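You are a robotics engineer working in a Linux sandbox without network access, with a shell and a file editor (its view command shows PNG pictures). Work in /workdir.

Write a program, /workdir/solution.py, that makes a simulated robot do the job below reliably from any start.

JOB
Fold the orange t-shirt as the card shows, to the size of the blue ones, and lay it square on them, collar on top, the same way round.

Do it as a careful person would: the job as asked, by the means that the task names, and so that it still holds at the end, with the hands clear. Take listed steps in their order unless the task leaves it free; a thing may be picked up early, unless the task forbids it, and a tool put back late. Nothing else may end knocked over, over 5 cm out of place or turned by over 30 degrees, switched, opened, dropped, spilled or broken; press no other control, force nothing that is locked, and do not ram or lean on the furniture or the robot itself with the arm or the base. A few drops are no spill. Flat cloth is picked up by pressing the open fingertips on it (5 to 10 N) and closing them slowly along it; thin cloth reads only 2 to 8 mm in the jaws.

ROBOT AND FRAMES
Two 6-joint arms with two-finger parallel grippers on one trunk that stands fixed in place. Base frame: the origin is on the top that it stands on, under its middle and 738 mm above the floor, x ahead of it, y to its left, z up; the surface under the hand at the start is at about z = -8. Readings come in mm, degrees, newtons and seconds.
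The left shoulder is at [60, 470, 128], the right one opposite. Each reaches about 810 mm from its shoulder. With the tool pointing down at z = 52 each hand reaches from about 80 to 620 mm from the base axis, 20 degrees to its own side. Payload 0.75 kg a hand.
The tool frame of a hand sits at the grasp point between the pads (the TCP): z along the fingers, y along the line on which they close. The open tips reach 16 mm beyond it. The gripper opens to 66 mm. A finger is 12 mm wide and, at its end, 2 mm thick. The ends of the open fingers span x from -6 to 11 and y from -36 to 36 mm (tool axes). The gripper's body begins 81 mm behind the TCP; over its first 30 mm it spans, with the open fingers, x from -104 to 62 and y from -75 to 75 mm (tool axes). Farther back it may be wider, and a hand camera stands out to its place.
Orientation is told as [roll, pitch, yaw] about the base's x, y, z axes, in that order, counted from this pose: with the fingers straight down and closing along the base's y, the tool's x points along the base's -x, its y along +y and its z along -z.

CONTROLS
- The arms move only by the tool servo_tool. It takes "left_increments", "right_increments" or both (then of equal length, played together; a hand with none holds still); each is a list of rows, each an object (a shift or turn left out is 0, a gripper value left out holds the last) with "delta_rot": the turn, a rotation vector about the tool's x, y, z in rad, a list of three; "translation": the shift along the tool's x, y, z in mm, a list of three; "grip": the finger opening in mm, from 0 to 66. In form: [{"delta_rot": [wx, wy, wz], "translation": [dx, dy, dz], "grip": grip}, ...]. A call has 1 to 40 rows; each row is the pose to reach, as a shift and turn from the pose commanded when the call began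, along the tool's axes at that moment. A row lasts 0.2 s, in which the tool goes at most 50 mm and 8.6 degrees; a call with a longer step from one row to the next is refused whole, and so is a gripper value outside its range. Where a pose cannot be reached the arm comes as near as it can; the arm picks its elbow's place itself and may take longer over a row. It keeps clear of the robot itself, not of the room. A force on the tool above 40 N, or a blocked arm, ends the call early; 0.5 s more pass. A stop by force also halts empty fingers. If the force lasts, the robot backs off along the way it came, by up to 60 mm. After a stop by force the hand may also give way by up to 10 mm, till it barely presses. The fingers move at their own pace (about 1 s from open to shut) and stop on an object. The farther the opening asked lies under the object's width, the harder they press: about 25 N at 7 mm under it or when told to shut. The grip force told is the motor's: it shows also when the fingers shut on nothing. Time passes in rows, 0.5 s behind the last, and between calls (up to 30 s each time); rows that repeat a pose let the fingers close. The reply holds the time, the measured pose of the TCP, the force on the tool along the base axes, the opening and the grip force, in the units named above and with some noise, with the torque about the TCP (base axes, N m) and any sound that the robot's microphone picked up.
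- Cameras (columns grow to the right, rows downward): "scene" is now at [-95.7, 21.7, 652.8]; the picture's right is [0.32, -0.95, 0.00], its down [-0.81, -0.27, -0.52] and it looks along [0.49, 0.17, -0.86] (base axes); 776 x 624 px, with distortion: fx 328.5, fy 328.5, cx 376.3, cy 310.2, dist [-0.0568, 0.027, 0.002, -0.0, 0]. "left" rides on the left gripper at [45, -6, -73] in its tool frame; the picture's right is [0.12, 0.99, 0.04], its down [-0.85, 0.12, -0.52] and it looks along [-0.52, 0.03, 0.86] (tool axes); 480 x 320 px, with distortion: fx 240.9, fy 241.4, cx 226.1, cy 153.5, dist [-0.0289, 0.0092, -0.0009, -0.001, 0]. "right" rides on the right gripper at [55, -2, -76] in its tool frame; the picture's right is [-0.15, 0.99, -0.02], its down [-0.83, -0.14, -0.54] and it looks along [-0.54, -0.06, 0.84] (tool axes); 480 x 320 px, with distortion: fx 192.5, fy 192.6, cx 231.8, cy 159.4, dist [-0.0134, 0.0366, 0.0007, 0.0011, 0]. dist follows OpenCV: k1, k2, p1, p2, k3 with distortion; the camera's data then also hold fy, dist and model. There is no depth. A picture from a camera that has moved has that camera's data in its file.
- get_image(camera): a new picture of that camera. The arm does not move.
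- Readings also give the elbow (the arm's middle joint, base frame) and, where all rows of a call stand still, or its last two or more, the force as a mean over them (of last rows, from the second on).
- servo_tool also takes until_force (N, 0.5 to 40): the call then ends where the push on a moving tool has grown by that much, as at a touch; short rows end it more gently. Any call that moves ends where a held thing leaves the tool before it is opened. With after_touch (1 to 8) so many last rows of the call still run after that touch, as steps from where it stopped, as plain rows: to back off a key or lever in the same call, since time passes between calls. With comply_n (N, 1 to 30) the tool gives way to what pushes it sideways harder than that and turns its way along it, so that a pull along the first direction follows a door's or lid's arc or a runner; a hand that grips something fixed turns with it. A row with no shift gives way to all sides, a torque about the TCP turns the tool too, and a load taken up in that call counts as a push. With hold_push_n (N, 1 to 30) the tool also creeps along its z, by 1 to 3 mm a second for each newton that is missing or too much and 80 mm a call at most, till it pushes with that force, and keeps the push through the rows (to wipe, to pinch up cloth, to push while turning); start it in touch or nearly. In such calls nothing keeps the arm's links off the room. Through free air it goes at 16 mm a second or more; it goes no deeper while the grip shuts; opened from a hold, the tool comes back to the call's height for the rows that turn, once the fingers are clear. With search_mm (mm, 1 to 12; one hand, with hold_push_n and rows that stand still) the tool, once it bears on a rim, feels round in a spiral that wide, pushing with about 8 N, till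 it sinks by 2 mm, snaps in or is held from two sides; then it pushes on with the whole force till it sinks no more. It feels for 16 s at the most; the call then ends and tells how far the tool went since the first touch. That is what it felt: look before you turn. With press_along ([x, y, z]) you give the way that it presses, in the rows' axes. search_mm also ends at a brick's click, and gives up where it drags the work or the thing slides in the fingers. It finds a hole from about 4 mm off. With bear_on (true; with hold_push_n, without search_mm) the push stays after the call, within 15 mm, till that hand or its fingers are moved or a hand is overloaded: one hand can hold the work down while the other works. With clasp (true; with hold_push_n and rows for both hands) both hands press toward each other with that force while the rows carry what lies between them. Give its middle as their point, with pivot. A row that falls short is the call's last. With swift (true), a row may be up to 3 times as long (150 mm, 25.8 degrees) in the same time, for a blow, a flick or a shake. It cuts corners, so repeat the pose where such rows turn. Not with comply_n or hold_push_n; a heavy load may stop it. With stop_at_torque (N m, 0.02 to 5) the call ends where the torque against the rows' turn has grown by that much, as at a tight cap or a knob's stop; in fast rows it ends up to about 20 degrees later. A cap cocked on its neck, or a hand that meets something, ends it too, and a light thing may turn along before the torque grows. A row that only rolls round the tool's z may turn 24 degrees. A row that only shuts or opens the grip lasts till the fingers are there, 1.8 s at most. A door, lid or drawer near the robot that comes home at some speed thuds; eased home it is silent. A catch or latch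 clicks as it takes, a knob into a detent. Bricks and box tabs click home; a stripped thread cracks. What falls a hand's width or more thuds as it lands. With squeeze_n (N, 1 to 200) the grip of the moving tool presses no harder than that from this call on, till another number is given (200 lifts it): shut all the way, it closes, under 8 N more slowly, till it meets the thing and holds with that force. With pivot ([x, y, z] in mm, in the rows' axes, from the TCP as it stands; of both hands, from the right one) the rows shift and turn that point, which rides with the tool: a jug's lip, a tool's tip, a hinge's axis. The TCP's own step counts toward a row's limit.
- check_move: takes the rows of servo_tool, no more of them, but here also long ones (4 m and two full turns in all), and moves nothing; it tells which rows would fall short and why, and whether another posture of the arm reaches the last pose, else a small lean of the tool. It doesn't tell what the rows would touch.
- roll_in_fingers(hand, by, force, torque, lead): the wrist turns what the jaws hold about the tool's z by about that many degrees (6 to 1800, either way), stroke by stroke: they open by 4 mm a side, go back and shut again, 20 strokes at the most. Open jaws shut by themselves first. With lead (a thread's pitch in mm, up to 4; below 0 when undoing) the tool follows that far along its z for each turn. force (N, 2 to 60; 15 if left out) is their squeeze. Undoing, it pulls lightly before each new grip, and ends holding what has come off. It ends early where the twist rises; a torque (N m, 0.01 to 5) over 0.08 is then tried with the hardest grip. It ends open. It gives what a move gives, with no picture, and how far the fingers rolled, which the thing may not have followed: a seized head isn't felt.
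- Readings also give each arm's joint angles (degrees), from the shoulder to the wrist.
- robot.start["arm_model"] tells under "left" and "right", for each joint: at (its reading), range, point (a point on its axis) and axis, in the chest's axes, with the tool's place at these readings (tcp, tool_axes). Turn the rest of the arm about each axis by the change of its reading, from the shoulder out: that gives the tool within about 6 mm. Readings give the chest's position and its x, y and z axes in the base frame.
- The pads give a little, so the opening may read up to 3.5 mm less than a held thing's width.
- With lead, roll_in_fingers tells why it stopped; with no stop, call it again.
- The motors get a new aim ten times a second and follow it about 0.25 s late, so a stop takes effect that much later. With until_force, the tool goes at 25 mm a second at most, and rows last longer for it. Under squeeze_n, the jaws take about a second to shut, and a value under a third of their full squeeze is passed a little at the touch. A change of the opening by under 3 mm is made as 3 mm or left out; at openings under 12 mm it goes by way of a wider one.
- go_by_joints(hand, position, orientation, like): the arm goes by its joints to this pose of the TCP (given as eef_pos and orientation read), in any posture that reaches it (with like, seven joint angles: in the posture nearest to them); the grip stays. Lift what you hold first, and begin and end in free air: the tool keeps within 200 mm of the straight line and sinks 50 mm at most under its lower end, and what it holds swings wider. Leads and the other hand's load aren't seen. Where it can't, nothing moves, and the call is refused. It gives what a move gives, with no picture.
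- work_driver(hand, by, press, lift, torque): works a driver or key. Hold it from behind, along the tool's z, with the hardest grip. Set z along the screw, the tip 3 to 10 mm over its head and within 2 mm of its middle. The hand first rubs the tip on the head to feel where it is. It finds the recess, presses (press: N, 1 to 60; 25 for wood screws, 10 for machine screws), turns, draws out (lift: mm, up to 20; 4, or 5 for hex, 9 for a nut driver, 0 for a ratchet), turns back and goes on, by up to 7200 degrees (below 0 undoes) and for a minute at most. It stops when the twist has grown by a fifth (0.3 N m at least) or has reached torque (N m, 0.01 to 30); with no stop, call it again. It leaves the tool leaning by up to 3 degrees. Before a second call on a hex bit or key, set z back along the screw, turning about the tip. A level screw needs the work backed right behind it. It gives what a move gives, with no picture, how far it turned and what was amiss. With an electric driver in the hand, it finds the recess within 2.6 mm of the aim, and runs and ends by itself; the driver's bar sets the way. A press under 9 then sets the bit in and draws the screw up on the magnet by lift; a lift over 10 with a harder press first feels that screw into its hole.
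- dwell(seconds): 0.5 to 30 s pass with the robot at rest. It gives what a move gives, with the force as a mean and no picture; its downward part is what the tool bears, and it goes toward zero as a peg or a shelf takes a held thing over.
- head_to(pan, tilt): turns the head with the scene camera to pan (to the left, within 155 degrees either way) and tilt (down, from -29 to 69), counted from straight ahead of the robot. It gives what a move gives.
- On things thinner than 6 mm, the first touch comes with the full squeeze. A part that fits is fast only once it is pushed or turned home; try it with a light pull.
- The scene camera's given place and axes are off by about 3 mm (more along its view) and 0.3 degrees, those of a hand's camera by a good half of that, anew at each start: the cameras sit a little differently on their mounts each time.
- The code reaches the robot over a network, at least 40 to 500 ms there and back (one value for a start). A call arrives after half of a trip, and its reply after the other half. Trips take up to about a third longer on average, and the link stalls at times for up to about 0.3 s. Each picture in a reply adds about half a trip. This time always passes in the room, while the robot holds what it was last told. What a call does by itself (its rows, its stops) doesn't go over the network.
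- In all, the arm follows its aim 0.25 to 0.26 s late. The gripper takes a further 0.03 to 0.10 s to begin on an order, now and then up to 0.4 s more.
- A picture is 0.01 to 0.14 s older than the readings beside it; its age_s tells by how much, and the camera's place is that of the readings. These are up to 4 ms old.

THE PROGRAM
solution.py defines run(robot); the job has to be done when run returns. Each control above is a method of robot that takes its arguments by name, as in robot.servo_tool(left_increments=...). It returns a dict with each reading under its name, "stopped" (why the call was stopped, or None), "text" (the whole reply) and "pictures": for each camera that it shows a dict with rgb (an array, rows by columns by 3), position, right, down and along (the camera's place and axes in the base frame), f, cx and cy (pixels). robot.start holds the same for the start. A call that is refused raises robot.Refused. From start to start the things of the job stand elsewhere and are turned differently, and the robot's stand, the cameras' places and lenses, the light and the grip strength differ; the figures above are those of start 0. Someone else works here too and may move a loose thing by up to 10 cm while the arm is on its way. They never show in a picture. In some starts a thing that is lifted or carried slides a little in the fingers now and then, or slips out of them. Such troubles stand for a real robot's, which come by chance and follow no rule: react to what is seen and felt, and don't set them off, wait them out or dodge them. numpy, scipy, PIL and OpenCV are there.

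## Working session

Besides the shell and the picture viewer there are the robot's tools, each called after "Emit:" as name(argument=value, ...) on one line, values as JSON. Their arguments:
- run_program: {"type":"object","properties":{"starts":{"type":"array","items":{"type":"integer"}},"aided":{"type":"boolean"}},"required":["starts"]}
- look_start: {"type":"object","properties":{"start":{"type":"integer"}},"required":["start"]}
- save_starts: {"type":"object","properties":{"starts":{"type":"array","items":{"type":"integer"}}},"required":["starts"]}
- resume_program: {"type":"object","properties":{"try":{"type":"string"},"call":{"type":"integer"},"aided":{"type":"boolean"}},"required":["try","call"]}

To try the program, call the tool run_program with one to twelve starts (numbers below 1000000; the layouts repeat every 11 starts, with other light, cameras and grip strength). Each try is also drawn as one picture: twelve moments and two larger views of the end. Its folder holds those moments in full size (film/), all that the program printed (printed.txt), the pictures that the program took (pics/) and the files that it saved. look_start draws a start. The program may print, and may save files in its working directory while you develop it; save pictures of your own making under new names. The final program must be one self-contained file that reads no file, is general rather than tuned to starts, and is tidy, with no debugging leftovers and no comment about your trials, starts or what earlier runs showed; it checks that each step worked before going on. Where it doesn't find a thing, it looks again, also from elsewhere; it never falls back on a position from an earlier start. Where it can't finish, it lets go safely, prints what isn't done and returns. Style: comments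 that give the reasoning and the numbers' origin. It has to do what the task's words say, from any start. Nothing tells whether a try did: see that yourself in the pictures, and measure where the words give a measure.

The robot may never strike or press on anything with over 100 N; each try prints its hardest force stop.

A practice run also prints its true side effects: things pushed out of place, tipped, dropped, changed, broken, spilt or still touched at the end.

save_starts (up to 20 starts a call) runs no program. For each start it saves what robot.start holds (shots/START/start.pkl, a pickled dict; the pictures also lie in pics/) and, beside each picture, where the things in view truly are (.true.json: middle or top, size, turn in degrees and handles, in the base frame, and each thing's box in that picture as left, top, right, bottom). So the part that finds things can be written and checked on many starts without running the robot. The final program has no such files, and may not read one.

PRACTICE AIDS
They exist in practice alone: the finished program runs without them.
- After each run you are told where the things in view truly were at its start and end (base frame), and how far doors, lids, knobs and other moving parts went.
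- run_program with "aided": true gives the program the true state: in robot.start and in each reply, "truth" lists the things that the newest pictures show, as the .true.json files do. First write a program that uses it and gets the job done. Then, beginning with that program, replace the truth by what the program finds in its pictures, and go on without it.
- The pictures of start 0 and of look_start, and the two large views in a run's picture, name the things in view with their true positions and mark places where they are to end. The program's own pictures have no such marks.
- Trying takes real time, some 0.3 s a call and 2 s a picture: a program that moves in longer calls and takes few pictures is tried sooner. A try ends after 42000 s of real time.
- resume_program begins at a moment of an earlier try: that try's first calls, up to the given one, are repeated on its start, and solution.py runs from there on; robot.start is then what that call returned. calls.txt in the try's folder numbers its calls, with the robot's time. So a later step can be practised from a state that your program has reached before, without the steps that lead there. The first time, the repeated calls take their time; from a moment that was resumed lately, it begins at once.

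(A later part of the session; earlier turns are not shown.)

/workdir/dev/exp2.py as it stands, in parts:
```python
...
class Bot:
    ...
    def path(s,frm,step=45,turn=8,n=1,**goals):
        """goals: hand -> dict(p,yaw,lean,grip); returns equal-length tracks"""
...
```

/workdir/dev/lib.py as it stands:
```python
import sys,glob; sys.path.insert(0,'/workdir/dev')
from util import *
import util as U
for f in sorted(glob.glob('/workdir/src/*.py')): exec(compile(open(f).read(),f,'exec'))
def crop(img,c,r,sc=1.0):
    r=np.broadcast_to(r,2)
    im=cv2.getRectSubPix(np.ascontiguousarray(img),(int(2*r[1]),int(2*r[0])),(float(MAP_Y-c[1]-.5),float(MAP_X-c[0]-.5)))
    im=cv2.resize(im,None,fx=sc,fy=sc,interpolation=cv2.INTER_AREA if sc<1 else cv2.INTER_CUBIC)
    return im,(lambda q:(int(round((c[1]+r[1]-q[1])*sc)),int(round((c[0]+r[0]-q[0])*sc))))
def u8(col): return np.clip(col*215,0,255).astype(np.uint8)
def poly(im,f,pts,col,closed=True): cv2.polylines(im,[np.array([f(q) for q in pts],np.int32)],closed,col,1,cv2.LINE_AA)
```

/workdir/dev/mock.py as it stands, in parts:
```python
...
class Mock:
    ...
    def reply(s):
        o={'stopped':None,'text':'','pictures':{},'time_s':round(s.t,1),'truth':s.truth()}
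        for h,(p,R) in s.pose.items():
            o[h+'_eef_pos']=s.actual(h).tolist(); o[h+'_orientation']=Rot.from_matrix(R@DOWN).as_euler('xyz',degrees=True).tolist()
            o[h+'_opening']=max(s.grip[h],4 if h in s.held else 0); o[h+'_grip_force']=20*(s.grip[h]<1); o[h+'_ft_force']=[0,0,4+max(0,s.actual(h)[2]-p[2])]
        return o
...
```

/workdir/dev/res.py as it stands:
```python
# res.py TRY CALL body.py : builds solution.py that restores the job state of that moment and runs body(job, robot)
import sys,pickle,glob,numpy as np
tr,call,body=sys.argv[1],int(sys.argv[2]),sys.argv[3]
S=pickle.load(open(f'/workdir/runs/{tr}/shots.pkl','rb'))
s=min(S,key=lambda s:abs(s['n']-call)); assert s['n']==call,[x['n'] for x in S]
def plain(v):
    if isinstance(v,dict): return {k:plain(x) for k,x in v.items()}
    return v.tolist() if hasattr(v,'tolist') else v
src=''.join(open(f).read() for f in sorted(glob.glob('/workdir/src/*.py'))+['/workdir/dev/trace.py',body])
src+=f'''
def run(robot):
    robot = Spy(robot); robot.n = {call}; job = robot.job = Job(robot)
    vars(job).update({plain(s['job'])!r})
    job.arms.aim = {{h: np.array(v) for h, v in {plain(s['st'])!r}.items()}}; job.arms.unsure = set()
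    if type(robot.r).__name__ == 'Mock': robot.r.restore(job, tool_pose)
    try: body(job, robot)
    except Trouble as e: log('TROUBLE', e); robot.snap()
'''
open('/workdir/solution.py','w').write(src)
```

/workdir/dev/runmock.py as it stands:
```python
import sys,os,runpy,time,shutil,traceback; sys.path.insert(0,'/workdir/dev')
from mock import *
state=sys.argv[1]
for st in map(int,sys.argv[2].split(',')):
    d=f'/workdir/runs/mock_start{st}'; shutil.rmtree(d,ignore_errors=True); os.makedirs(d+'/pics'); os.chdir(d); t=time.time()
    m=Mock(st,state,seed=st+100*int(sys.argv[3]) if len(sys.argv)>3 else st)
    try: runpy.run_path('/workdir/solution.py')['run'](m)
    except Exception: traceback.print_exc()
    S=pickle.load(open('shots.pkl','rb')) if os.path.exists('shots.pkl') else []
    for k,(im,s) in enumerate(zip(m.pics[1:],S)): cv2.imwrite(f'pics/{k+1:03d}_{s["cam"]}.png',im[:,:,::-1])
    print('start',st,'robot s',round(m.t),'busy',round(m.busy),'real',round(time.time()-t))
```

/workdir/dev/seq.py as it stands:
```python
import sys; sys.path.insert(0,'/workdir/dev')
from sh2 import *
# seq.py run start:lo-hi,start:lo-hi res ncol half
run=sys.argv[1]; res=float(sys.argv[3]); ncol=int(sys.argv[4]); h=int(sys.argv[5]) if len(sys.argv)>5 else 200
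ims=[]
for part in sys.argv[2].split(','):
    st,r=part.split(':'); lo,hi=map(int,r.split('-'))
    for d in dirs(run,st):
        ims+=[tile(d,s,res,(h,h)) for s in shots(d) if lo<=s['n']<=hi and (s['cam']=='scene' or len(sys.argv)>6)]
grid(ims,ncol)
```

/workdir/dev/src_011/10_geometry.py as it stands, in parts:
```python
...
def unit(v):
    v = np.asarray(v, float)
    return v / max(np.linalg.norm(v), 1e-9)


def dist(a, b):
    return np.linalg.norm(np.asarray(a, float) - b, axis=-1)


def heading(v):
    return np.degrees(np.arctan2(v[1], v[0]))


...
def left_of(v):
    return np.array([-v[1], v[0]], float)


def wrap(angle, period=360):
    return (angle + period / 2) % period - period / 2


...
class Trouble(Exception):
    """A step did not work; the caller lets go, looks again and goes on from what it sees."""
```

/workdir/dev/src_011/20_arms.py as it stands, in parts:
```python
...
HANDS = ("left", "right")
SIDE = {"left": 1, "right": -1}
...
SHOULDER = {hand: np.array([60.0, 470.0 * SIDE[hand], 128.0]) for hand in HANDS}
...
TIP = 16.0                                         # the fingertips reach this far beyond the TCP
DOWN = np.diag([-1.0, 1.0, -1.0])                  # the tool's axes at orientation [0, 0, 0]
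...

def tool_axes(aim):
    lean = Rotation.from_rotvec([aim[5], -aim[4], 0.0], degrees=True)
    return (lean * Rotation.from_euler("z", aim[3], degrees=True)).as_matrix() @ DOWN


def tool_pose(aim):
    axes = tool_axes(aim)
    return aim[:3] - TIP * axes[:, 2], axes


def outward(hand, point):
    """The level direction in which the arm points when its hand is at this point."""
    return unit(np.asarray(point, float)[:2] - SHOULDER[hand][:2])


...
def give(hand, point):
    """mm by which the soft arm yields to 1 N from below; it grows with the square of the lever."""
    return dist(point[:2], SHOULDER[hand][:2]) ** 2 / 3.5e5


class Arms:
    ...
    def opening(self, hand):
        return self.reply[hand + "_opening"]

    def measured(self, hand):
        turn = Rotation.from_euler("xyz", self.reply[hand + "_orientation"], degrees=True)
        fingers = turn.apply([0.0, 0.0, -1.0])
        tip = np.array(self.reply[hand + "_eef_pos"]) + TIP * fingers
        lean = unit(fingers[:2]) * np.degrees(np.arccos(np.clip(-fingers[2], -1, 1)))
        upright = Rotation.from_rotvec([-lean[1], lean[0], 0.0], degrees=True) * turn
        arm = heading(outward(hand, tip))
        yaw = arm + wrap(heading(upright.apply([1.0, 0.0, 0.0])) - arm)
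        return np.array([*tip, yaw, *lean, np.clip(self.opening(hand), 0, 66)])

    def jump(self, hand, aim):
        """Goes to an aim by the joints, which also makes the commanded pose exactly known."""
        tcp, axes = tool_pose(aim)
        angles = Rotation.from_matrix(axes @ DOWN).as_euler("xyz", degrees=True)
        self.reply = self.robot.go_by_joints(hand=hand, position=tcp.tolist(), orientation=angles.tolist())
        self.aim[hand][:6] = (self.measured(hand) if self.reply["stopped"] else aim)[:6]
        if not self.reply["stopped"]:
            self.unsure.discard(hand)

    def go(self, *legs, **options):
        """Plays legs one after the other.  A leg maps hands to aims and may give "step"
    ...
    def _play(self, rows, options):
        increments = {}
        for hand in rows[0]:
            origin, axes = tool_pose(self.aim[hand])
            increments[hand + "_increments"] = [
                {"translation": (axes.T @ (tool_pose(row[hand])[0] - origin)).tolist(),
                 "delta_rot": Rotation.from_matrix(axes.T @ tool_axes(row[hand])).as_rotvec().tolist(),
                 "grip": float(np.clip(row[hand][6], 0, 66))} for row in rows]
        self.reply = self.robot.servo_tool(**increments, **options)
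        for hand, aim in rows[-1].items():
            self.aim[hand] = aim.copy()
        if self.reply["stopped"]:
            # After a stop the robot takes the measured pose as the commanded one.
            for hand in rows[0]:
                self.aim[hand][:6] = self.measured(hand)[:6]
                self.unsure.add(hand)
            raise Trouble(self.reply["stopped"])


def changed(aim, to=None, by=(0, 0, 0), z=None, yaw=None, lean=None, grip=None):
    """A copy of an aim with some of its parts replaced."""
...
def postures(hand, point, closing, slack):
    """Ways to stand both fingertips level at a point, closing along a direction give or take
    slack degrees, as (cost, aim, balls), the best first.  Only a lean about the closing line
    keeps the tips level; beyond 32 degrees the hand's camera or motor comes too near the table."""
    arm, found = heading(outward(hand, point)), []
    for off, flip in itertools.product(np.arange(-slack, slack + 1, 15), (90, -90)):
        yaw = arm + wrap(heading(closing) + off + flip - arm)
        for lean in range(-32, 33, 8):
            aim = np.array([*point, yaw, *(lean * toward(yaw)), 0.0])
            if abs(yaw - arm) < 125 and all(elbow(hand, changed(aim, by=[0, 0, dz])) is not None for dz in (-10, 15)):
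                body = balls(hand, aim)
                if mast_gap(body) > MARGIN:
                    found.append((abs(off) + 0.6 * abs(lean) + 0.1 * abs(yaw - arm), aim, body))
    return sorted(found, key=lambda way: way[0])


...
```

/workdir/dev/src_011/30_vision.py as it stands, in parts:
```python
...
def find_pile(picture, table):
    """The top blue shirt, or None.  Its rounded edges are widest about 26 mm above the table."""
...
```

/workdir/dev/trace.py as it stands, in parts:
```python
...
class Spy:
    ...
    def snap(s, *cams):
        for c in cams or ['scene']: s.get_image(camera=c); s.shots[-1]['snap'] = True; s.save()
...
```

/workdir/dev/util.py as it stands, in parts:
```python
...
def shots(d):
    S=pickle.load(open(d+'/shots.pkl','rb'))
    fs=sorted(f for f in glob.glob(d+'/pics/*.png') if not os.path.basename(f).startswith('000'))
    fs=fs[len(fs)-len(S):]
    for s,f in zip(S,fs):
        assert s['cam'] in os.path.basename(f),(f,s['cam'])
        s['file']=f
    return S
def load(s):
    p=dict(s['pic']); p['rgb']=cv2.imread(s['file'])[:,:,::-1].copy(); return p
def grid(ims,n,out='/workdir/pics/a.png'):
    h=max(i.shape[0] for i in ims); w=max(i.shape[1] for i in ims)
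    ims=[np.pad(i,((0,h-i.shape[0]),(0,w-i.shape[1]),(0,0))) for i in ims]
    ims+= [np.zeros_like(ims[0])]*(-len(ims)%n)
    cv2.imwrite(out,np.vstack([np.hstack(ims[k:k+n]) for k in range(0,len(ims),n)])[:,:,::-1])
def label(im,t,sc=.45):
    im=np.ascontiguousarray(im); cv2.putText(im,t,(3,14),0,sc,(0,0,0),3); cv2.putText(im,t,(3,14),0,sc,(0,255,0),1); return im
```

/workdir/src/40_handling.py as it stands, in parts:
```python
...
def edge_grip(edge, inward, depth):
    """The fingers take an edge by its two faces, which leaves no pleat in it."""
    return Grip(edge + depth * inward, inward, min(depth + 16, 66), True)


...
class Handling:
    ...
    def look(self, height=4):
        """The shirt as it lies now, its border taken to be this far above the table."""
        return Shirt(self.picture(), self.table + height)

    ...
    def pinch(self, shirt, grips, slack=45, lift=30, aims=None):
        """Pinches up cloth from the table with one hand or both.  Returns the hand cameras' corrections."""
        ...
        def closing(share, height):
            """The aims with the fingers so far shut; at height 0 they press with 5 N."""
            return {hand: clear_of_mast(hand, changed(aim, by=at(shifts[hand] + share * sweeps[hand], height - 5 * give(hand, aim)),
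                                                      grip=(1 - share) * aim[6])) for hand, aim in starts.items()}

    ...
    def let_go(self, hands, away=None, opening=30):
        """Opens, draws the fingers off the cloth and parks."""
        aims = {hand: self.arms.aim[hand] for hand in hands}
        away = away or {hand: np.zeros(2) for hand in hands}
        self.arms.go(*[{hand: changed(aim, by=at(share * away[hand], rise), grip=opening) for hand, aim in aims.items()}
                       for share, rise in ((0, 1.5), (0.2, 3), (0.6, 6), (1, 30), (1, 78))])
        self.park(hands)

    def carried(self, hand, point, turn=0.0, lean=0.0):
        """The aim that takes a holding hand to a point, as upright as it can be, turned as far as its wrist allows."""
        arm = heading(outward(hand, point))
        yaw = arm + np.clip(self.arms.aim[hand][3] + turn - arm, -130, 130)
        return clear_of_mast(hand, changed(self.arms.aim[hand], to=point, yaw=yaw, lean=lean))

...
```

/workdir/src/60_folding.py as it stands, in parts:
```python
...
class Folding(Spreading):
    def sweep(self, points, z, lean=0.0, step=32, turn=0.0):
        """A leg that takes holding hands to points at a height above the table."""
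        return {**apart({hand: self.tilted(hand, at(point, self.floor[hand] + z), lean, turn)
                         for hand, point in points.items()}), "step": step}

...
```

View /workdir/pics/a.png

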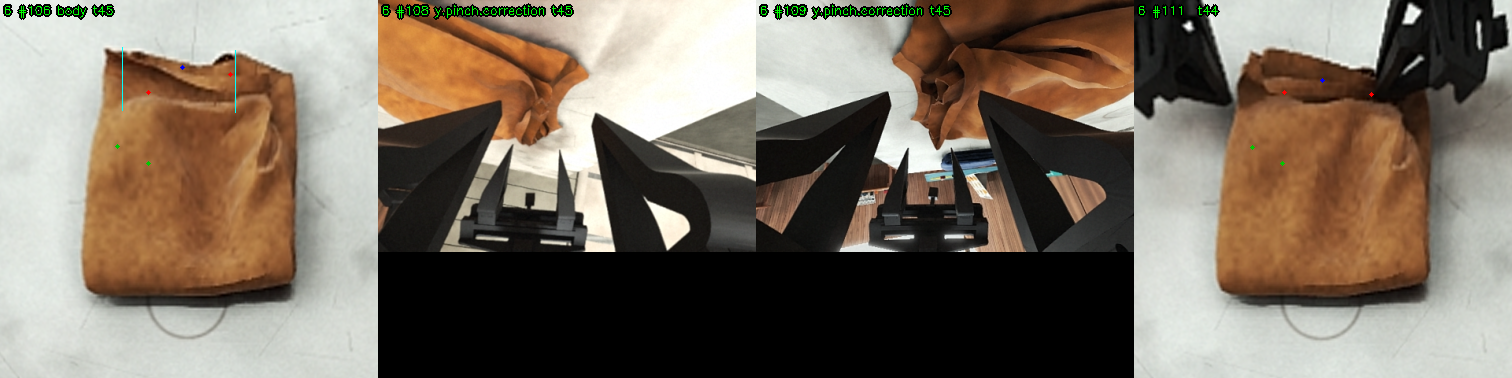

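```bash
cd /workdir && python3 - <<'E'
import sys; sys.path.insert(0,'dev')
from lib import *
R=[]
for d in sorted(glob.glob('runs/01[01]_start*')):
    for s in pickle.load(open(d+'/shots.pkl','rb')):
        if 'note' in s and s['note'][0] is not None:
            sh,pt=s['note']; p=s['pic']; v=np.array(pt)[:2]-p['position'][:2]; h=p['position'][2]-s['z']; e=unit(v); hand=s['cam']; o=outward(hand,pt)
            R.append((np.linalg.norm(v)/h,sh@e,sh@left_of(e),dist(pt[:2],SHOULDER[hand][:2]),sh@o,sh@left_of(o),e@o,int(d.split('start')[1]),SIDE[hand],*sh,*e))
R=np.array(R)
for lo,hi in((0,.25),(.25,.45),(.45,.7),(.7,1),(1,3)):
    m=(R[:,0]>=lo)&(R[:,0]<hi); print(lo,hi,m.sum(),'along',R[m,1].mean().round(1),R[m,1].std().round(1),'across',R[m,2].mean().round(1),R[m,2].std().round(1))
for lo,hi in((0,350),(350,450),(450,550),(550,800)):
    m=(R[:,3]>=lo)&(R[:,3]<hi)&(R[:,0]<.5); print('reach',lo,hi,m.sum(),'out',R[m,4].mean().round(1),R[m,4].std().round(1),'tang',R[m,5].mean().round(1),R[m,5].std().round(1))
for st in sorted(set(R[:,7])):
    print(int(st),*[f"{np.median(R[m][:,9:11],0)} sd {R[m][:,9:11].std(0)} n{m.sum()}" for m in [(R[:,7]==st)&(R[:,8]==h)&(R[:,0]<.5) for h in(1,-1)]])
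E
```

```text
0 0.25 5 along -2.5 5.4 across -1.4 3.8
0.25 0.45 216 along -0.4 5.8 across 0.4 7.0
0.45 0.7 70 along 0.5 6.4 across -0.8 8.0
0.7 1 41 along 2.6 7.7 across 1.2 7.7
1 3 30 along 1.9 8.9 across 0.2 7.1
reach 0 350 25 out -1.5 4.9 tang -0.6 5.5
reach 350 450 82 out -2.5 3.6 tang -0.1 7.2
reach 450 550 135 out -1.9 4.7 tang -1.4 7.9
reach 550 800 17 out -2.2 5.0 tang 4.5 7.0
0 [-6.  0.] sd [3.2 3.6] n15 [-5.  0.] sd [4.6 4.3] n13
1 [-3.5  6.5] sd [1.5 2.2] n8 [1. 3.] sd [3.7 2. ] n11
2 [-14.  -4.] sd [2.4 3.3] n11 [-11.5   3. ] sd [4.7 4.2] n6
3 [-0.5 -3.5] sd [3.3 2. ] n10 [  4.5 -13.5] sd [3.  4.2] n8
4 [-6.5 -8.5] sd [3.9 4.1] n10 [-5.  1.] sd [1.8 1.6] n11
5 [-8. -4.] sd [6.5 6. ] n13 [-7.  2.] sd [5.9 2.9] n13
6 [2.  1.5] sd [4.8 2.6] n10 [-4.   4.5] sd [2.4 3.4] n6
7 [-2.  -1.5] sd [2.3 2.2] n12 [-0.5 -6.5] sd [2.7 3.5] n16
8 [-2.5 -1.5] sd [2.9 1.5] n4 [-3.5 -4. ] sd [1.3 2.5] n8
9 [7. 9.] sd [2.6 1.9] n11 [ 3. -5.] sd [2.3 2.7] n11
10 [-4. -3.] sd [5.  2.6] n14 [-4.5  3.5] sd [1.8 1.7] n10
17 [6.5 3.5] sd [2.8 1.8] n14 [-2.   1.5] sd [1.7 3.2] n14
```

```bash
cd /workdir && grep -h -B7 "holds nothing" runs/011_start{0,3,4,10}/log.txt | grep -v "get_i" | cut -c1-200; python3 - <<'E'
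import sys; sys.path.insert(0,'dev')
from sh2 import *
ims=[]
for st,ns in ((0,(63,)),(3,(39,46,53)),(4,(93,)),(10,(90,)),(9,(90,)),(8,(48,))):
    S=shots(f'runs/011_start{st}'); print(st,S[-1]['job']['floor'])
    ims+=[label(load(s)['rgb'],f"{st} {s['n']} {s['cam']}") for s in S if s['n'] in ns]
grid(ims,4)
E
sed -n '/^46 /,/^59 /p' runs/011_start8/log.txt | cut -c1-200
```

```text
62 t=124.6 r=1510 servo lay_by_corners.pinch.hover | l [ 360.8 218.8 28.2 -105.2 -0.2 0.1 39.2] g0 F[ 1 -1 4] | r [496.7 -13.6 16.8 -10.8 30.8 -6.5 38.9] g0 F[-2 -3 4]
   note [-3.  1.] [361.6 217.5]
   note [ 8. -3.] [499.2  -9.5]
65 t=127.9 r=1553 servo lay_by_corners.pinch | l [ 353.1 222.4 7.4 -105.6 -1.8 1.3 0. ] g4 F[ 0 -2 -7] | r [505.2 -12.5 0.6 -10.3 30.5 -7. 4.3] g3 F[-10 -14 -1]
TROUBLE the left hand holds nothing
--
38 t=94.1 r=896 servo lay_by_corners.pinch.hover | l [ 430.9 -70.7 21.2 -100.7 -6.2 -30.6 39.8] g0 F[-1 2 4] | r [215.3 85.2 17.4 111.2 -3. 6.4 41. ] g0 F[ -3 -10 2]
   note [2. 1.] [431.3 -73.7]
   note [  4. -15.] [215.7  89. ]
41 t=98.9 r=944 servo lay_by_corners.pinch | l [ 427.4 -72.8 -0.9 -100.8 -7.4 -30. 0. ] g8 F[-11 12 -2] | r [216.7 69.9 -6.6 111.4 -3.5 5.2 2.5] g29 F[-1 -3 -5]
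TROUBLE the left hand holds nothing
--
45 t=109.3 r=981 servo lay_by_corners.pinch.hover | l [ 432.8 -72.6 16.2 -101.7 -6.4 -31.7 39.8] g0 F[-13 15 0] | r [213.9 80.6 20.9 111.6 -3.2 6.6 41.5] g0 F[2 2 4]
   note [4. 0.] [435.6 -77. ]
   note [  4. -14.] [214.8  82.9]
48 t=114.2 r=1036 servo lay_by_corners.pinch | l [ 437. -77.6 0.8 -102. -6.7 -31.6 0. ] g7 F[-15 16 0] | r [215.8 63. -6.5 111.7 -3.6 5.1 1.8] g28 F[-1 -2 -6]
TROUBLE the left hand holds nothing
--
   note [-7.  1.] [ 84.4 131.7]
   note [-14.   5.] [ 75.7 -10.8]
95 t=183.6 r=2081 servo fold_hem_up.pinch | l [ 84.2 133.3 28.1 -86.3 6. -15.3 41.1] g0 F[ 1 -1 4] | r [ 74.2 -12. 37.7 108.4 -6.2 31.8 40.7] g0 F[-1 2 5]
   TEXT ["right hand out of reach, approached as far as the arm can: row 1 (row 1: the arm would meet the robot's body; short by 8.0 mm and 6.0 degrees)"]
96 t=187.8 r=2084 servo fold_hem_up | l [351.2 153.7 40. -86.4 2.1 -19. 0. ] g19 F[-6 6 1] | r [379.6 -5.2 74.8 108.3 6.9 26.7 0. ] g21 F[ -8 -10 0]
TROUBLE the left hand holds nothing
--
   note [-9.  1.] [ 84.4 131.8]
   note [-10.   6.] [ 75.7 -10.8]
103 t=198.7 r=2095 servo fold_hem_up.pinch | l [ 70.2 133. 28.3 -86.7 5.9 -15. 41.1] g0 F[ 0 -1 6] | r [ 65.4 -22.8 45.6 108.5 -8. 30.9 41.4] g0 F[-3 -8 1]
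   TEXT ["right hand out of reach, approached as far as the arm can: row 2 (row 2: the arm would meet the robot's body; short by 14.0 mm and 7.0 degrees)"]
104 t=202.8 r=2098 servo fold_hem_up | l [328.9 153.3 40.9 -86.6 2.8 -18.7 0. ] g19 F[-6 5 1] | r [367.4 -12.1 59.7 108.2 0.4 26.5 0. ] g20 F[ -9 -10 1]
TROUBLE the left hand holds nothing
--
   note [-7. -2.] [81.3  3. ]
   note [-3.  3.] [ 101.  -184.1]
92 t=181.2 r=1841 servo fold_hem_up.pinch | l [ 81.6 3.3 36.4 -71.4 -3.5 24.8 42.6] g0 F[ 1 -1 4] | r [ 101.4 -183.8 23. 108.7 -2.9 24. 42. ] g0 F[1 1 5]
   TEXT ["left hand out of reach, approached as far as the arm can: row 1 (row 1: the arm would meet the robot's body; short by 14.0 mm and 7.0 degrees)"]
93 t=185.5 r=1844 servo fold_hem_up | l [305.7 78.5 64.5 -71.8 7.4 -9.4 0. ] g25 F[ 0 -1 5] | r [401.7 -84.1 30.7 108.5 -6.9 9.4 0. ] g26 F[-11 -9 0]
TROUBLE the left hand holds nothing
--
97 t=195.9 r=1853 servo fold_hem_up.pinch.hover | l [ 67.3 1.3 142.4 -70.4 -9.2 24.7 41. ] g0 F[-1 23 -7] | r [ 83.6 -194.9 126.6 108.4 -3. 24. 41.4] g0 F[2 1 4]
   TEXT ['left hand out of reach, approached as far as the arm can: row 14 (row 14: joint 5 at its end (1 is at the shoulder); short by 6.0 mm and 1.0 degrees)']
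   note [-11.  -2.] [81.3  3. ]
   note [-3.  0.] [ 101.3 -184. ]
100 t=199.4 r=1857 servo fold_hem_up.pinch | l [ 81.7 12.1 96.8 -70.4 -9.7 26.4 0. ] g26 F[ 1 -2 -5] | r [ 109.8 -184.7 92.9 108.8 -3.5 22.9 0. ] g26 F[ 0 0 -7]
TROUBLE the left hand holds nothing
0 {'left': np.float64(-5.799780675958829), 'right': np.float64(-9.498781546998531)}
3 {'left': np.float64(-6.899756306905482), 'right': np.float64(-8.69978067595883)}
4 {'left': np.float64(-1.3988059145672338), 'right': np.float64(-2.299366400567255)}
10 {'left': np.float64(-1.598781546998529), 'right': np.float64(-3.099293295263031)}
9 {'left': np.float64(-2.3995857224927875), 'right': np.float64(-1.9999025225246445)}
8 {'left': np.float64(-1.7991227098481932), 'right': np.float64(-0.3998781532857141)}
46 t=None r=1049 get_i [[149, -95, 27], [413, -117, 1], [418, 154, 0], [156, 249, 26], [343, 299, 1]] open 0.85 top 39.0
47 t=93.5 r=1052 servo lay_by_corners.pinch.hover | l [ 415.5 -103. 26.4 -61. 14.9 -27.3 41. ] g0 F[2 0 3] | r [157.9 -81.8 32.5 41. -0. -0.3 40.5] g0 F[0 2 5]
48 t=None r=1053 get_i lay_by_corners.pinch.correction
   note [ -2. -12.] [ 417.7 -105.6]
49 t=None r=1054 get_i lay_by_corners.pinch.correction
   note [-5. -1.] [159.8 -79.4]
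50 t=97.4 r=1133 servo lay_by_corners.pinch | l [ 417.8 -115.3 5.4 -61.2 14.8 -27. 2.8] g18 F[ 0 1 -1] | r [153.4 -85.6 12.3 41.2 -0.5 -2. 3.9] g21 F[ 0 0 -10]
51 t=101.2 r=1200 servo lay_by_corners.lift_pair | l [345.1 204.9 432.3 36.9 16.2 -15.1 2.3] g16 F[ 2 -1 -4] | r [340.6 -54.1 435.7 139.7 23.7 35. 3.5] g20 F[ -8 -11 -14]
52 t=102.1 r=1214 servo lay_by_corners.stretch | l [343. 222.9 435.3 36.8 16.2 -15.5 2.3] g16 F[ 10 -11 16] | r [341.8 -63.5 428.8 140.1 22.9 34.9 3.5] g20 F[10 17 16]
53 t=102.9 r=1226 servo lay_by_corners.stretch | l [338.6 233.2 434.9 35.6 15.6 -16.1 2.4] g16 F[ 9 -15 14] | r [335.8 -74.5 428.2 141. 22.2 35.6 3.5] g21 F[10 21 16]
stretch 340.00 307.75
54 t=105.7 r=1266 servo lay_by_corners | l [554.4 223.3 400.1 37. 38.4 -19.4 2.2] g16 F[ 3 -3 -2] | r [551.8 -62.5 389.6 140.4 44.9 37.3 3.3] g20 F[ 2 4 -4]
55 t=None r=1267 get_i lay_by_corners [[557, -84, 398], [572, 216, 408], [607, 212, 68], [613, -87, 67], [559, 106, 1]] open 0.16 top 416.0
56 t=109.3 r=1338 servo lay_by_corners | l [124.1 230.1 9.6 37.5 0. -0.5 2.2] g16 F[ 2 -8 3] | r [127.5 -72.5 7.8 139.6 -6.5 3.8 3.3] g20 F[ 4 14 3]
57 t=110.9 r=1370 servo lay_by_corners.let_go | l [116.6 250.8 81.4 37.6 -0.5 1.1 30.2] g0 F[ 1 -1 -5] | r [115.9 -94.8 74.5 139.8 -7.5 2.4 30.2] g0 F[ 0 0 -7]
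58 t=115.1 r=1385 servo lay_by_corners.let_go.park | l [297.7 440.1 225.5 0.2 -0.5 0.1 49.1] g0 F[-5 0 -6] | r [ 296. -438.8 223.9 0.3 -0.8 0.2 49.7] g0 F[-6 0 -7]
STEP hem
59 t=None r=1386 get_i [[119, -106, 14], [194, 109, 9], [421, 220, 11], [420, -118, 10], [499, 92, 1]] open 0.81 top 38.0
```

View /workdir/pics/a.png

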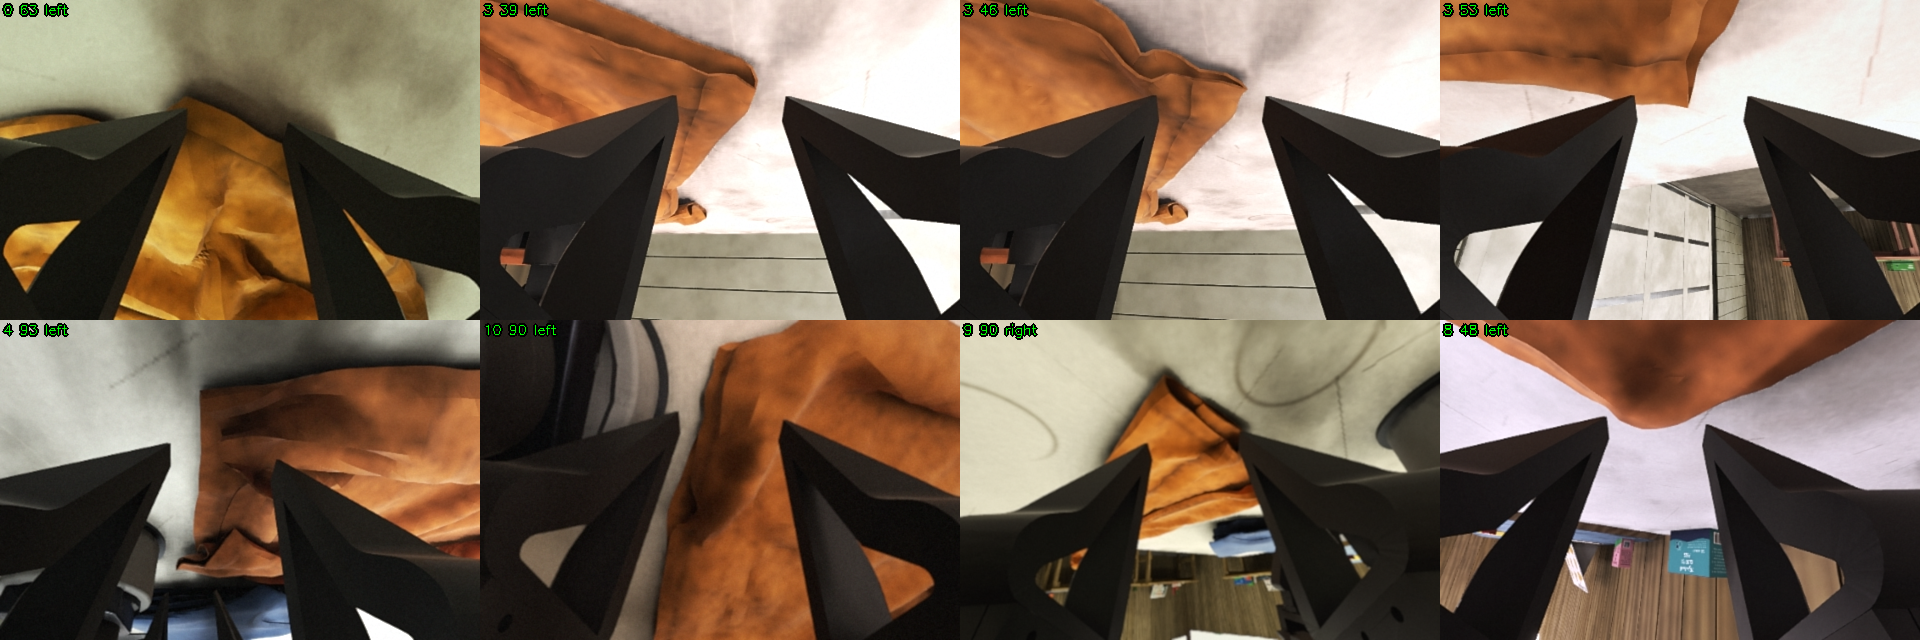

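```bash
cd /workdir && python3 - <<'E'
p='/workdir/src/20_arms.py'; s=open(p).read()
s=s.replace('''        if self.reply["stopped"]:
            # After a stop''','''        if self.reply["stopped"] or "out of reach" in self.reply["text"]:
            # After a stop''').replace('''raise Trouble(self.reply["stopped"])''','''raise Trouble(self.reply["stopped"] or "an arm fell short of its aim")''')
s=s.replace("if abs(yaw - arm) < 125 and","if abs(yaw - arm) < 145 and")
open(p,'w').write(s)
p='/workdir/src/40_handling.py'; s=open(p).read()
s=s.replace("- arm, -130, 130)","- arm, -160, 160)")
open(p,'w').write(s)
E
cat > dev/b2.py <<'E'
def body(job, robot):
    arms = job.arms; shirt = job.look(14); job.pile = find_pile(shirt.picture, job.table)
    job.pinch_options = dict(squeeze_n=20)
    job.correction = lambda hand, *a: np.array({'left': (2, 1.5), 'right': (-4, 4.5)}[hand])
    grips = {'left': edge_grip(np.array([448, 56.]), np.array([-1., 0]), 40), 'right': edge_grip(np.array([446, -52.]), np.array([-1., 0]), 40)}
    shifts = job.pinch(shirt, grips, slack=30, lift=14)
    def leg(x, z, lean=0):
        return job.sweep({hand: np.array([x, 2 + SIDE[hand] * 58]) + shifts[hand] for hand in HANDS}, z, lean * np.array([1., 0]))
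    arms.go(leg(400, 120), leg(410, 225))
    robot.snap()
    arms.go(leg(390, 170, 15), leg(320, 110, 30), leg(250, 50, 45), leg(225, 16, 45))
    robot.snap('scene', 'left')
    job.let_go(HANDS, away={hand: np.array([-40., 0]) for hand in HANDS}, opening=40)
    job.look(14)
E
cat > dev/b3.py <<'E'
def body(job, robot):
    arms = job.arms; shirt = job.look(14); job.pile = find_pile(shirt.picture, job.table)
    job.pinch_options = dict(squeeze_n=20)
    job.correction = lambda hand, *a: np.array({'left': (2, 1.5), 'right': (-4, 4.5)}[hand])
    grips = {'left': edge_grip(np.array([385, 76.]), np.array([0, -1.]), 36), 'right': edge_grip(np.array([385, -100.]), np.array([0, 1.]), 44)}
    shifts = job.pinch(shirt, grips, slack=0, lift=14)
    robot.snap()
    def leg(x, z, lean, turn):
        return {**{hand: np.array([*(np.array([x, -8 + SIDE[hand] * 56]) + shifts[hand]), job.floor[hand] + z, -SIDE[hand] * turn, 0, -SIDE[hand] * lean, 0]) for hand in HANDS}, 'step': 32}
    arms.go(leg(380, 40, 40, 15), leg(375, 110, 55, 60), leg(390, 205, 55, 90))
    robot.snap()
    arms.go(leg(375, 150, 55, 110), leg(315, 100, 55, 140), leg(255, 50, 48, 170), leg(230, 16, 42, 180))
    robot.snap('scene', 'left')
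    job.let_go(HANDS, away={hand: np.array([0, 50. * SIDE[hand]]) for hand in HANDS}, opening=40)
    job.look(14)
E
for b in b3 b2; do python3 dev/res.py 015_start6 105 dev/$b.py && python3 dev/runmock.py down 6 && grep "TROUBLE\|GAP\|servo" runs/mock_start6/log.txt | cut -c1-170; done
```

```text
start 6 robot s 27 busy 11 real 2
107 t=6.8 r=0 servo body.pinch.hover | l [ 385. 66. 38.8 -180. 32. -5. 52. ] g0 F[0 0 4] | r [385. -86. 39.8 0. -24. 5. 60. ] g0 F[0 0 4]
108 t=9.4 r=1 servo body.pinch | l [ 387. 41.5 5. -180. 32. -5. 4. ] g20 F[0 0 4] | r [381. -51.5 6.2 0. -24. 5. 4. ] g20 F[0 0 4]
110 t=16.4 r=1 servo body | l [391.9 47.8 199.8 -90. -0. -55. 4. ] g20 F[0 0 4] | r [386.1 -57.8 200.8 90. 0. 55. 4. ] g20 F[0 0 4]
112 t=19.6 r=2 servo body | l [ 231.9 47.8 10.8 -180. -3. -34.6 4. ] g20 F[0 0 4] | r [226.1 -57.8 11.8 180. -3.7 32.7 4. ] g20 F[0 0 4]
115 t=21.4 r=2 servo body.let_go | l [ 232. 99.5 88.8 -180. -3. -34.6 40. ] g0 F[0 0 4] | r [ 226. -109.5 89.8 180. -3.7 32.7 40. ] g0 F[0 0 4]
116 t=26.6 r=2 servo body.let_go.park | l [300. 440. 230. -0. 0. -0. 50.] g0 F[0 0 4] | r [ 300. -440. 230. -0. -0. 0. 50.] g0 F[0 0 4]
start 6 robot s 17 busy 6 real 1
107 t=4.6 r=0 servo body.pinch.hover | l [436. 56. 38.8 90. -1. -4.4 56. ] g0 F[0 0 4] | r [434. -52. 39.8 90. -5. 32. 56. ] g0 F[0 0 4]
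108 t=7.2 r=1 servo body.pinch | l [410. 57.4 4.3 90. -5. -0. 4. ] g20 F[0 0 4] | r [402. -47.4 5.3 90. -5. 32. 4. ] g20 F[0 0 4]
109 t=9.2 r=1 servo body | l [411.8 58.2 219.8 90. 8.7 -18.6 4. ] g20 F[0 0 4] | r [406.2 -48.2 220.8 90. 9.3 18.8 4. ] g20 F[0 0 4]
111 t=12.2 r=1 servo body | l [226.8 58.2 10.8 90. 8.8 3.3 4. ] g20 F[0 0 4] | r [221.2 -48.2 11.8 90. 33.8 24.6 4. ] g20 F[0 0 4]
GAP -7.09 45.84
114 t=14.2 r=1 servo body.let_go | l [187. 61.5 88.8 90. 4.7 16.7 40. ] g0 F[0 0 4] | r [181. -51.5 89.8 90. 33.8 24.6 40. ] g0 F[0 0 4]
GAP 0.95 45.84
115 t=17.2 r=1 servo body.let_go.park | l [300. 440. 230. 0. -0. 0. 50.] g0 F[0 0 4] | r [ 300. -440. 230. 0. -0. 0. 50.] g0 F[0 0 4]
```

```bash
cd /workdir && python3 - <<'E'
p='/workdir/src/20_arms.py'; s=open(p).read()
s=s.replace("if abs(yaw - arm) < 145 and","if abs(yaw - arm) < 125 and")
open(p,'w').write(s)
p='/workdir/src/40_handling.py'; s=open(p).read()
s=s.replace("height - 5 * give(hand, aim)),","height - 5 * give(hand, aim)\n                                                                + (1 - share) * aim[6] / 2 * max(abs(tool_axes(aim)[2, 1]) - 0.087, 0)),")
open(p,'w').write(s)
p='/workdir/dev/b3.py'; s=open(p).read()
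s=s.replace("slack=0, lift=14)","lift=14, aims={h: np.array([*grips[h].point, job.floor[h], 0, 0, -SIDE[h] * 22, 0]) for h in HANDS})")
open(p,'w').write(s)
E
for b in b3 b2; do python3 dev/res.py 015_start6 105 dev/$b.py && python3 dev/runmock.py down 6 && grep "TROUBLE\|GAP" runs/mock_start6/log.txt | cut -c1-170; done
```

```text
start 6 robot s 20 busy 7 real 1
start 6 robot s 10 busy 3 real 1
TROUBLE the hands would be in each other's way
```

Emit:
resume_program(try="015_start6", call=105, aided=true)

```text
start 6: the program ran to its end; ended at 194 s after 6 calls; force stops 0; side effects: cp tee is still touched; picture: runs/017_start6/film.png
truly, at the start (base frame, mm): orange t-shirt middle [270.0, 3.0, 24.0], its own corners (two of the hem, then the upper outer ends) [[277.0, 54.0, -3.0], [289.0, -11.0, -4.0], [312.0, -75.0, -3.0], [217.0, 57.0, -3.0]], the middle of its top edge [270.0, -54.0, 17.0], 20% lying open; folded blue t-shirt middle [293.0, 385.0, 25.0]; folded blue t-shirt middle [287.0, 390.0, 5.0]
truly, at the end (base frame, mm): orange t-shirt middle [405.0, 2.0, 110.0], its own corners (two of the hem, then the upper outer ends) [[405.0, -37.0, 218.0], [410.0, 27.0, 200.0], [401.0, 59.0, 150.0], [394.0, 36.0, 118.0]], the middle of its top edge [414.0, 1.0, 202.0], 7% lying open; folded blue t-shirt middle [293.0, 385.0, 25.0]; folded blue t-shirt middle [287.0, 390.0, 5.0]
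```

```bash
cd /workdir && python3 dev/res.py 015_start6 105 dev/b3.py
```

```text
(no output)
```

Emit:
resume_program(try="015_start6", call=105, aided=true)

```text
start 6: the program ran to its end; ended at 190 s after 4 calls; force stops 1, the hardest at 46 N; side effects: cp tee is still touched; picture: runs/018_start6/film.png
truly, at the start (base frame, mm): orange t-shirt middle [270.0, 3.0, 24.0], its own corners (two of the hem, then the upper outer ends) [[277.0, 54.0, -3.0], [289.0, -11.0, -4.0], [312.0, -75.0, -3.0], [217.0, 57.0, -3.0]], the middle of its top edge [270.0, -54.0, 17.0], 20% lying open; folded blue t-shirt middle [293.0, 385.0, 25.0]; folded blue t-shirt middle [287.0, 390.0, 5.0]
truly, at the end (base frame, mm): orange t-shirt middle [338.0, -4.0, 8.0], its own corners (two of the hem, then the upper outer ends) [[441.0, -43.0, 20.0], [424.0, 33.0, 9.0], [375.0, 59.0, 3.0], [360.0, 31.0, 12.0]], the middle of its top edge [446.0, 0.0, -3.0], 26% lying open; folded blue t-shirt middle [293.0, 385.0, 25.0]; folded blue t-shirt middle [287.0, 390.0, 5.0]
```

```bash
cd /workdir && cut -c1-180 runs/01[78]_start6/log.txt; python3 dev/seq.py 017,018 6:107-999 0.9 5 170 all
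```

```text
106 t=None r=1 get_i body [[440, -43, 21], [424, 30, 8], [375, 58, 7], [360, 30, 14], [446, 0, -3]] open 0.26 top 40.0
107 t=188.3 r=4 servo body.pinch.hover | l [435.3 58.8 35.6 -89.8 -5.3 -23.4 55.8] g0 F[ 1 -1 3] | r [433.9 -55.8 37.3 89.9 -5.2 31.5 56.9] g0 F[2 1 4]
108 t=191.2 r=33 servo body.pinch | l [414.3 57.3 -1.7 -88.7 -5. -24.1 5.5] g18 F[ 6 -4 2] | r [410.6 -47.3 8. 88.5 -3.9 32.8 6.6] g19 F[4 2 7]
109 t=193.4 r=64 servo body | l [409.7 61. 195.6 -89.8 6.2 -25. 5. ] g18 F[ 2 -3 -6] | r [403.4 -49.5 196.8 89.8 7.8 24.9 6. ] g20 F[ 2 1 -7]
110 t=None r=66 get_i body [[406, -38, 217], [410, 27, 200], [396, 59, 151], [384, 36, 120], [414, 1, 201]] open 0.08 top 224.0
TROUBLE the hands would be in each other's way
111 t=None r=70 get_i [[405, -37, 218], [410, 27, 200], [400, 59, 151], [391, 36, 119], [414, 1, 202]] open 0.08 top 224.0
106 t=None r=1 get_i body [[440, -43, 21], [424, 30, 8], [375, 58, 7], [360, 30, 14], [446, 0, -3]] open 0.26 top 40.0
107 t=187.6 r=3 servo body.pinch.hover | l [384.3 69.9 36.3 -0.1 -0.2 -26.5 52.8] g0 F[ 1 -1 3] | r [383.5 -88.7 38.5 -0.2 -0.2 26.5 59.9] g0 F[2 1 4]
108 t=189.3 r=17 servo body.pinch | l [387.9 68.3 -0.1 1.5 -0.5 -26.5 30. ] g1 F[ 1 0 -3] | r [383.2 -85.3 9.4 -2. -0.3 26.6 51.9] g0 F[2 1 3]
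   TEXT ['stopped in row 6 (right hand): the force on the tool passed its limit at 46 N (the readings are from after the stop); the commanded pose is now the measured one']
TROUBLE stopped in row 6 (right hand): the force on the tool passed its limit at 46 N (the readings are from after the stop); the commanded pose is now the measured one
109 t=None r=19 get_i [[441, -42, 20], [424, 33, 10], [375, 59, 4], [360, 31, 12], [446, 0, -3]] open 0.26 top 40.0
```

View /workdir/pics/a.png

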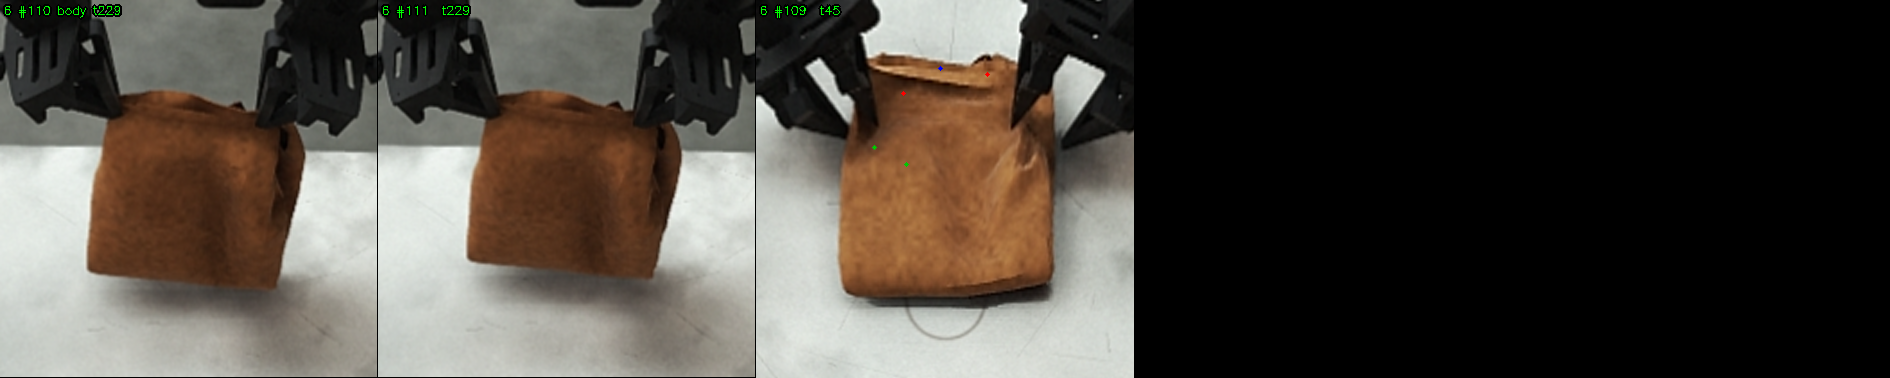

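```bash
cd /workdir && python3 - <<'E'
p='/workdir/src/20_arms.py'; s=open(p).read()
old=s[s.index("        fingers = turn.apply([0.0, 0.0, -1.0])\n"):s.index("    def jump")]
s=s.replace(old,'''        tip = np.array(self.reply[hand + "_eef_pos"]) + turn.apply([0.0, 0.0, -TIP])
        return aim_of(tip, turn, heading(outward(hand, tip)), np.clip(self.opening(hand), 0, 66))

''')
old=s[s.index("def tool_axes"):s.index("def tool_pose")]
s=s.replace(old,'''def tool_turn(aim):
    return Rotation.from_rotvec([aim[5], -aim[4], 0.0], degrees=True) * Rotation.from_euler("z", aim[3], degrees=True)


def aim_of(tip, turn, yaw, opening):
    """The aim with this turn of the tool; of its equal yaws, the one nearest to the given one."""
    fingers = turn.apply([0.0, 0.0, -1.0])
    lean = unit(fingers[:2]) * np.degrees(np.arccos(np.clip(-fingers[2], -1, 1)))
    upright = Rotation.from_rotvec([-lean[1], lean[0], 0.0], degrees=True) * turn
    return np.array([*tip, yaw + wrap(heading(upright.apply([1.0, 0.0, 0.0])) - yaw), *lean, opening])


def pitched(aim, lean):
    """The aim turned as a whole about a level line through the fingertips."""
    return aim_of(aim[:3], Rotation.from_rotvec([lean[1], -lean[0], 0.0], degrees=True) * tool_turn(aim), aim[3], aim[6])


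def tool_axes(aim):
    return tool_turn(aim).as_matrix() @ DOWN


''')
open(p,'w').write(s)
E
cat > dev/b2.py <<'E'
def body(job, robot):
    arms = job.arms; base = {h: changed(arms.aim[h], lean=[0, -24 * SIDE[h]], yaw=-90 * SIDE[h]) for h in HANDS}
    def leg(x, z, lean=0):
        return {**{h: pitched(changed(base[h], to=[x], z=job.floor[h] + z), [lean, 0]) for h in HANDS}, 'step': 32}
    arms.go(leg(410, 215, 10), leg(390, 165, 15), leg(320, 110, 30), leg(250, 50, 38), leg(225, 16, 38))
    robot.snap('scene', 'left')
    job.let_go(HANDS, away={hand: np.array([-40., 0]) for hand in HANDS}, opening=40)
    job.look(14)
E
python3 dev/res.py 017_start6 111 dev/b2.py && python3 dev/runmock.py down 6 && grep "TROUBLE\|GAP\|servo" runs/mock_start6/log.txt | cut -c1-170
```

```text
start 6 robot s 9 busy 0 real 0
GAP 6.90 76.24
112 t=3.8 r=0 servo body | l [225. 61.5 10.8 -98.4 34.9 -23.9 0. ] g20 F[0 0 4] | r [225. -51.5 11.8 98.4 35.6 25.8 0. ] g20 F[0 0 4]
GAP 4.81 37.71
115 t=5.6 r=0 servo body.let_go | l [185. 61.5 88.8 -98.4 34.9 -23.9 40. ] g0 F[0 0 4] | r [185. -51.5 89.8 98.4 35.6 25.8 40. ] g0 F[0 0 4]
GAP 4.81 37.71
116 t=8.8 r=0 servo body.let_go.park | l [300. 440. 230. -0. 0. 0. 50.] g0 F[0 0 4] | r [ 300. -440. 230. -0. 0. 0. 50.] g0 F[0 0 4]
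```

Emit:
resume_program(try="017_start6", call=111, aided=true)

```text
start 6: the program ran to its end; ended at 203 s after 6 calls; force stops 0; side effects: none; picture: runs/019_start6/film.png
truly, at the start (base frame, mm): orange t-shirt middle [270.0, 3.0, 24.0], its own corners (two of the hem, then the upper outer ends) [[277.0, 54.0, -3.0], [289.0, -11.0, -4.0], [312.0, -75.0, -3.0], [217.0, 57.0, -3.0]], the middle of its top edge [270.0, -54.0, 17.0], 20% lying open; folded blue t-shirt middle [293.0, 385.0, 25.0]; folded blue t-shirt middle [287.0, 390.0, 5.0]
truly, at the end (base frame, mm): orange t-shirt middle [310.0, 1.0, 11.0], its own corners (two of the hem, then the upper outer ends) [[208.0, -34.0, 22.0], [222.0, 25.0, 12.0], [291.0, 59.0, 4.0], [348.0, 20.0, 0.0]], the middle of its top edge [222.0, -1.0, 17.0], 25% lying open; folded blue t-shirt middle [293.0, 385.0, 25.0]; folded blue t-shirt middle [287.0, 390.0, 5.0]
```

```bash
cd /workdir && cut -c1-180 runs/019_start6/log.txt; python3 dev/seq.py 019 6:107-999 0.6 5 160 all
```

```text
GAP 6.90 76.24
112 t=196.9 r=43 servo body | l [224.9 59.9 12.5 -98.5 34.9 -24.3 5. ] g18 F[ 1 -2 3] | r [222.5 -51. 12.3 98.5 35. 26.1 5.8] g20 F[1 4 4]
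113 t=None r=46 get_i body [[219, -36, 32], [225, 27, 13], [290, 59, 4], [348, 20, 0], [230, 4, 22]] open 0.23 top 47.0
114 t=None r=50 get_i body
GAP 4.81 37.71
115 t=198.9 r=68 servo body.let_go | l [185.8 66.2 74.1 -99.3 34.6 -22.5 40. ] g0 F[ 1 0 -7] | r [184.4 -57.2 74.4 99. 35.5 24.2 39.8] g0 F[ 1 0 -7]
GAP 4.81 37.71
116 t=202.6 r=71 servo body.let_go.park | l [297.4 438.7 226.7 -0.3 -0.8 -0.1 49. ] g0 F[-6 -1 -6] | r [ 297.3 -440.2 223.7 0.4 -0.7 -0.2 48.8] g0 F[-8 1 -7]
117 t=None r=72 get_i body [[208, -34, 22], [222, 25, 12], [291, 59, 4], [348, 20, 0], [222, -1, 17]] open 0.25 top 43.0
```

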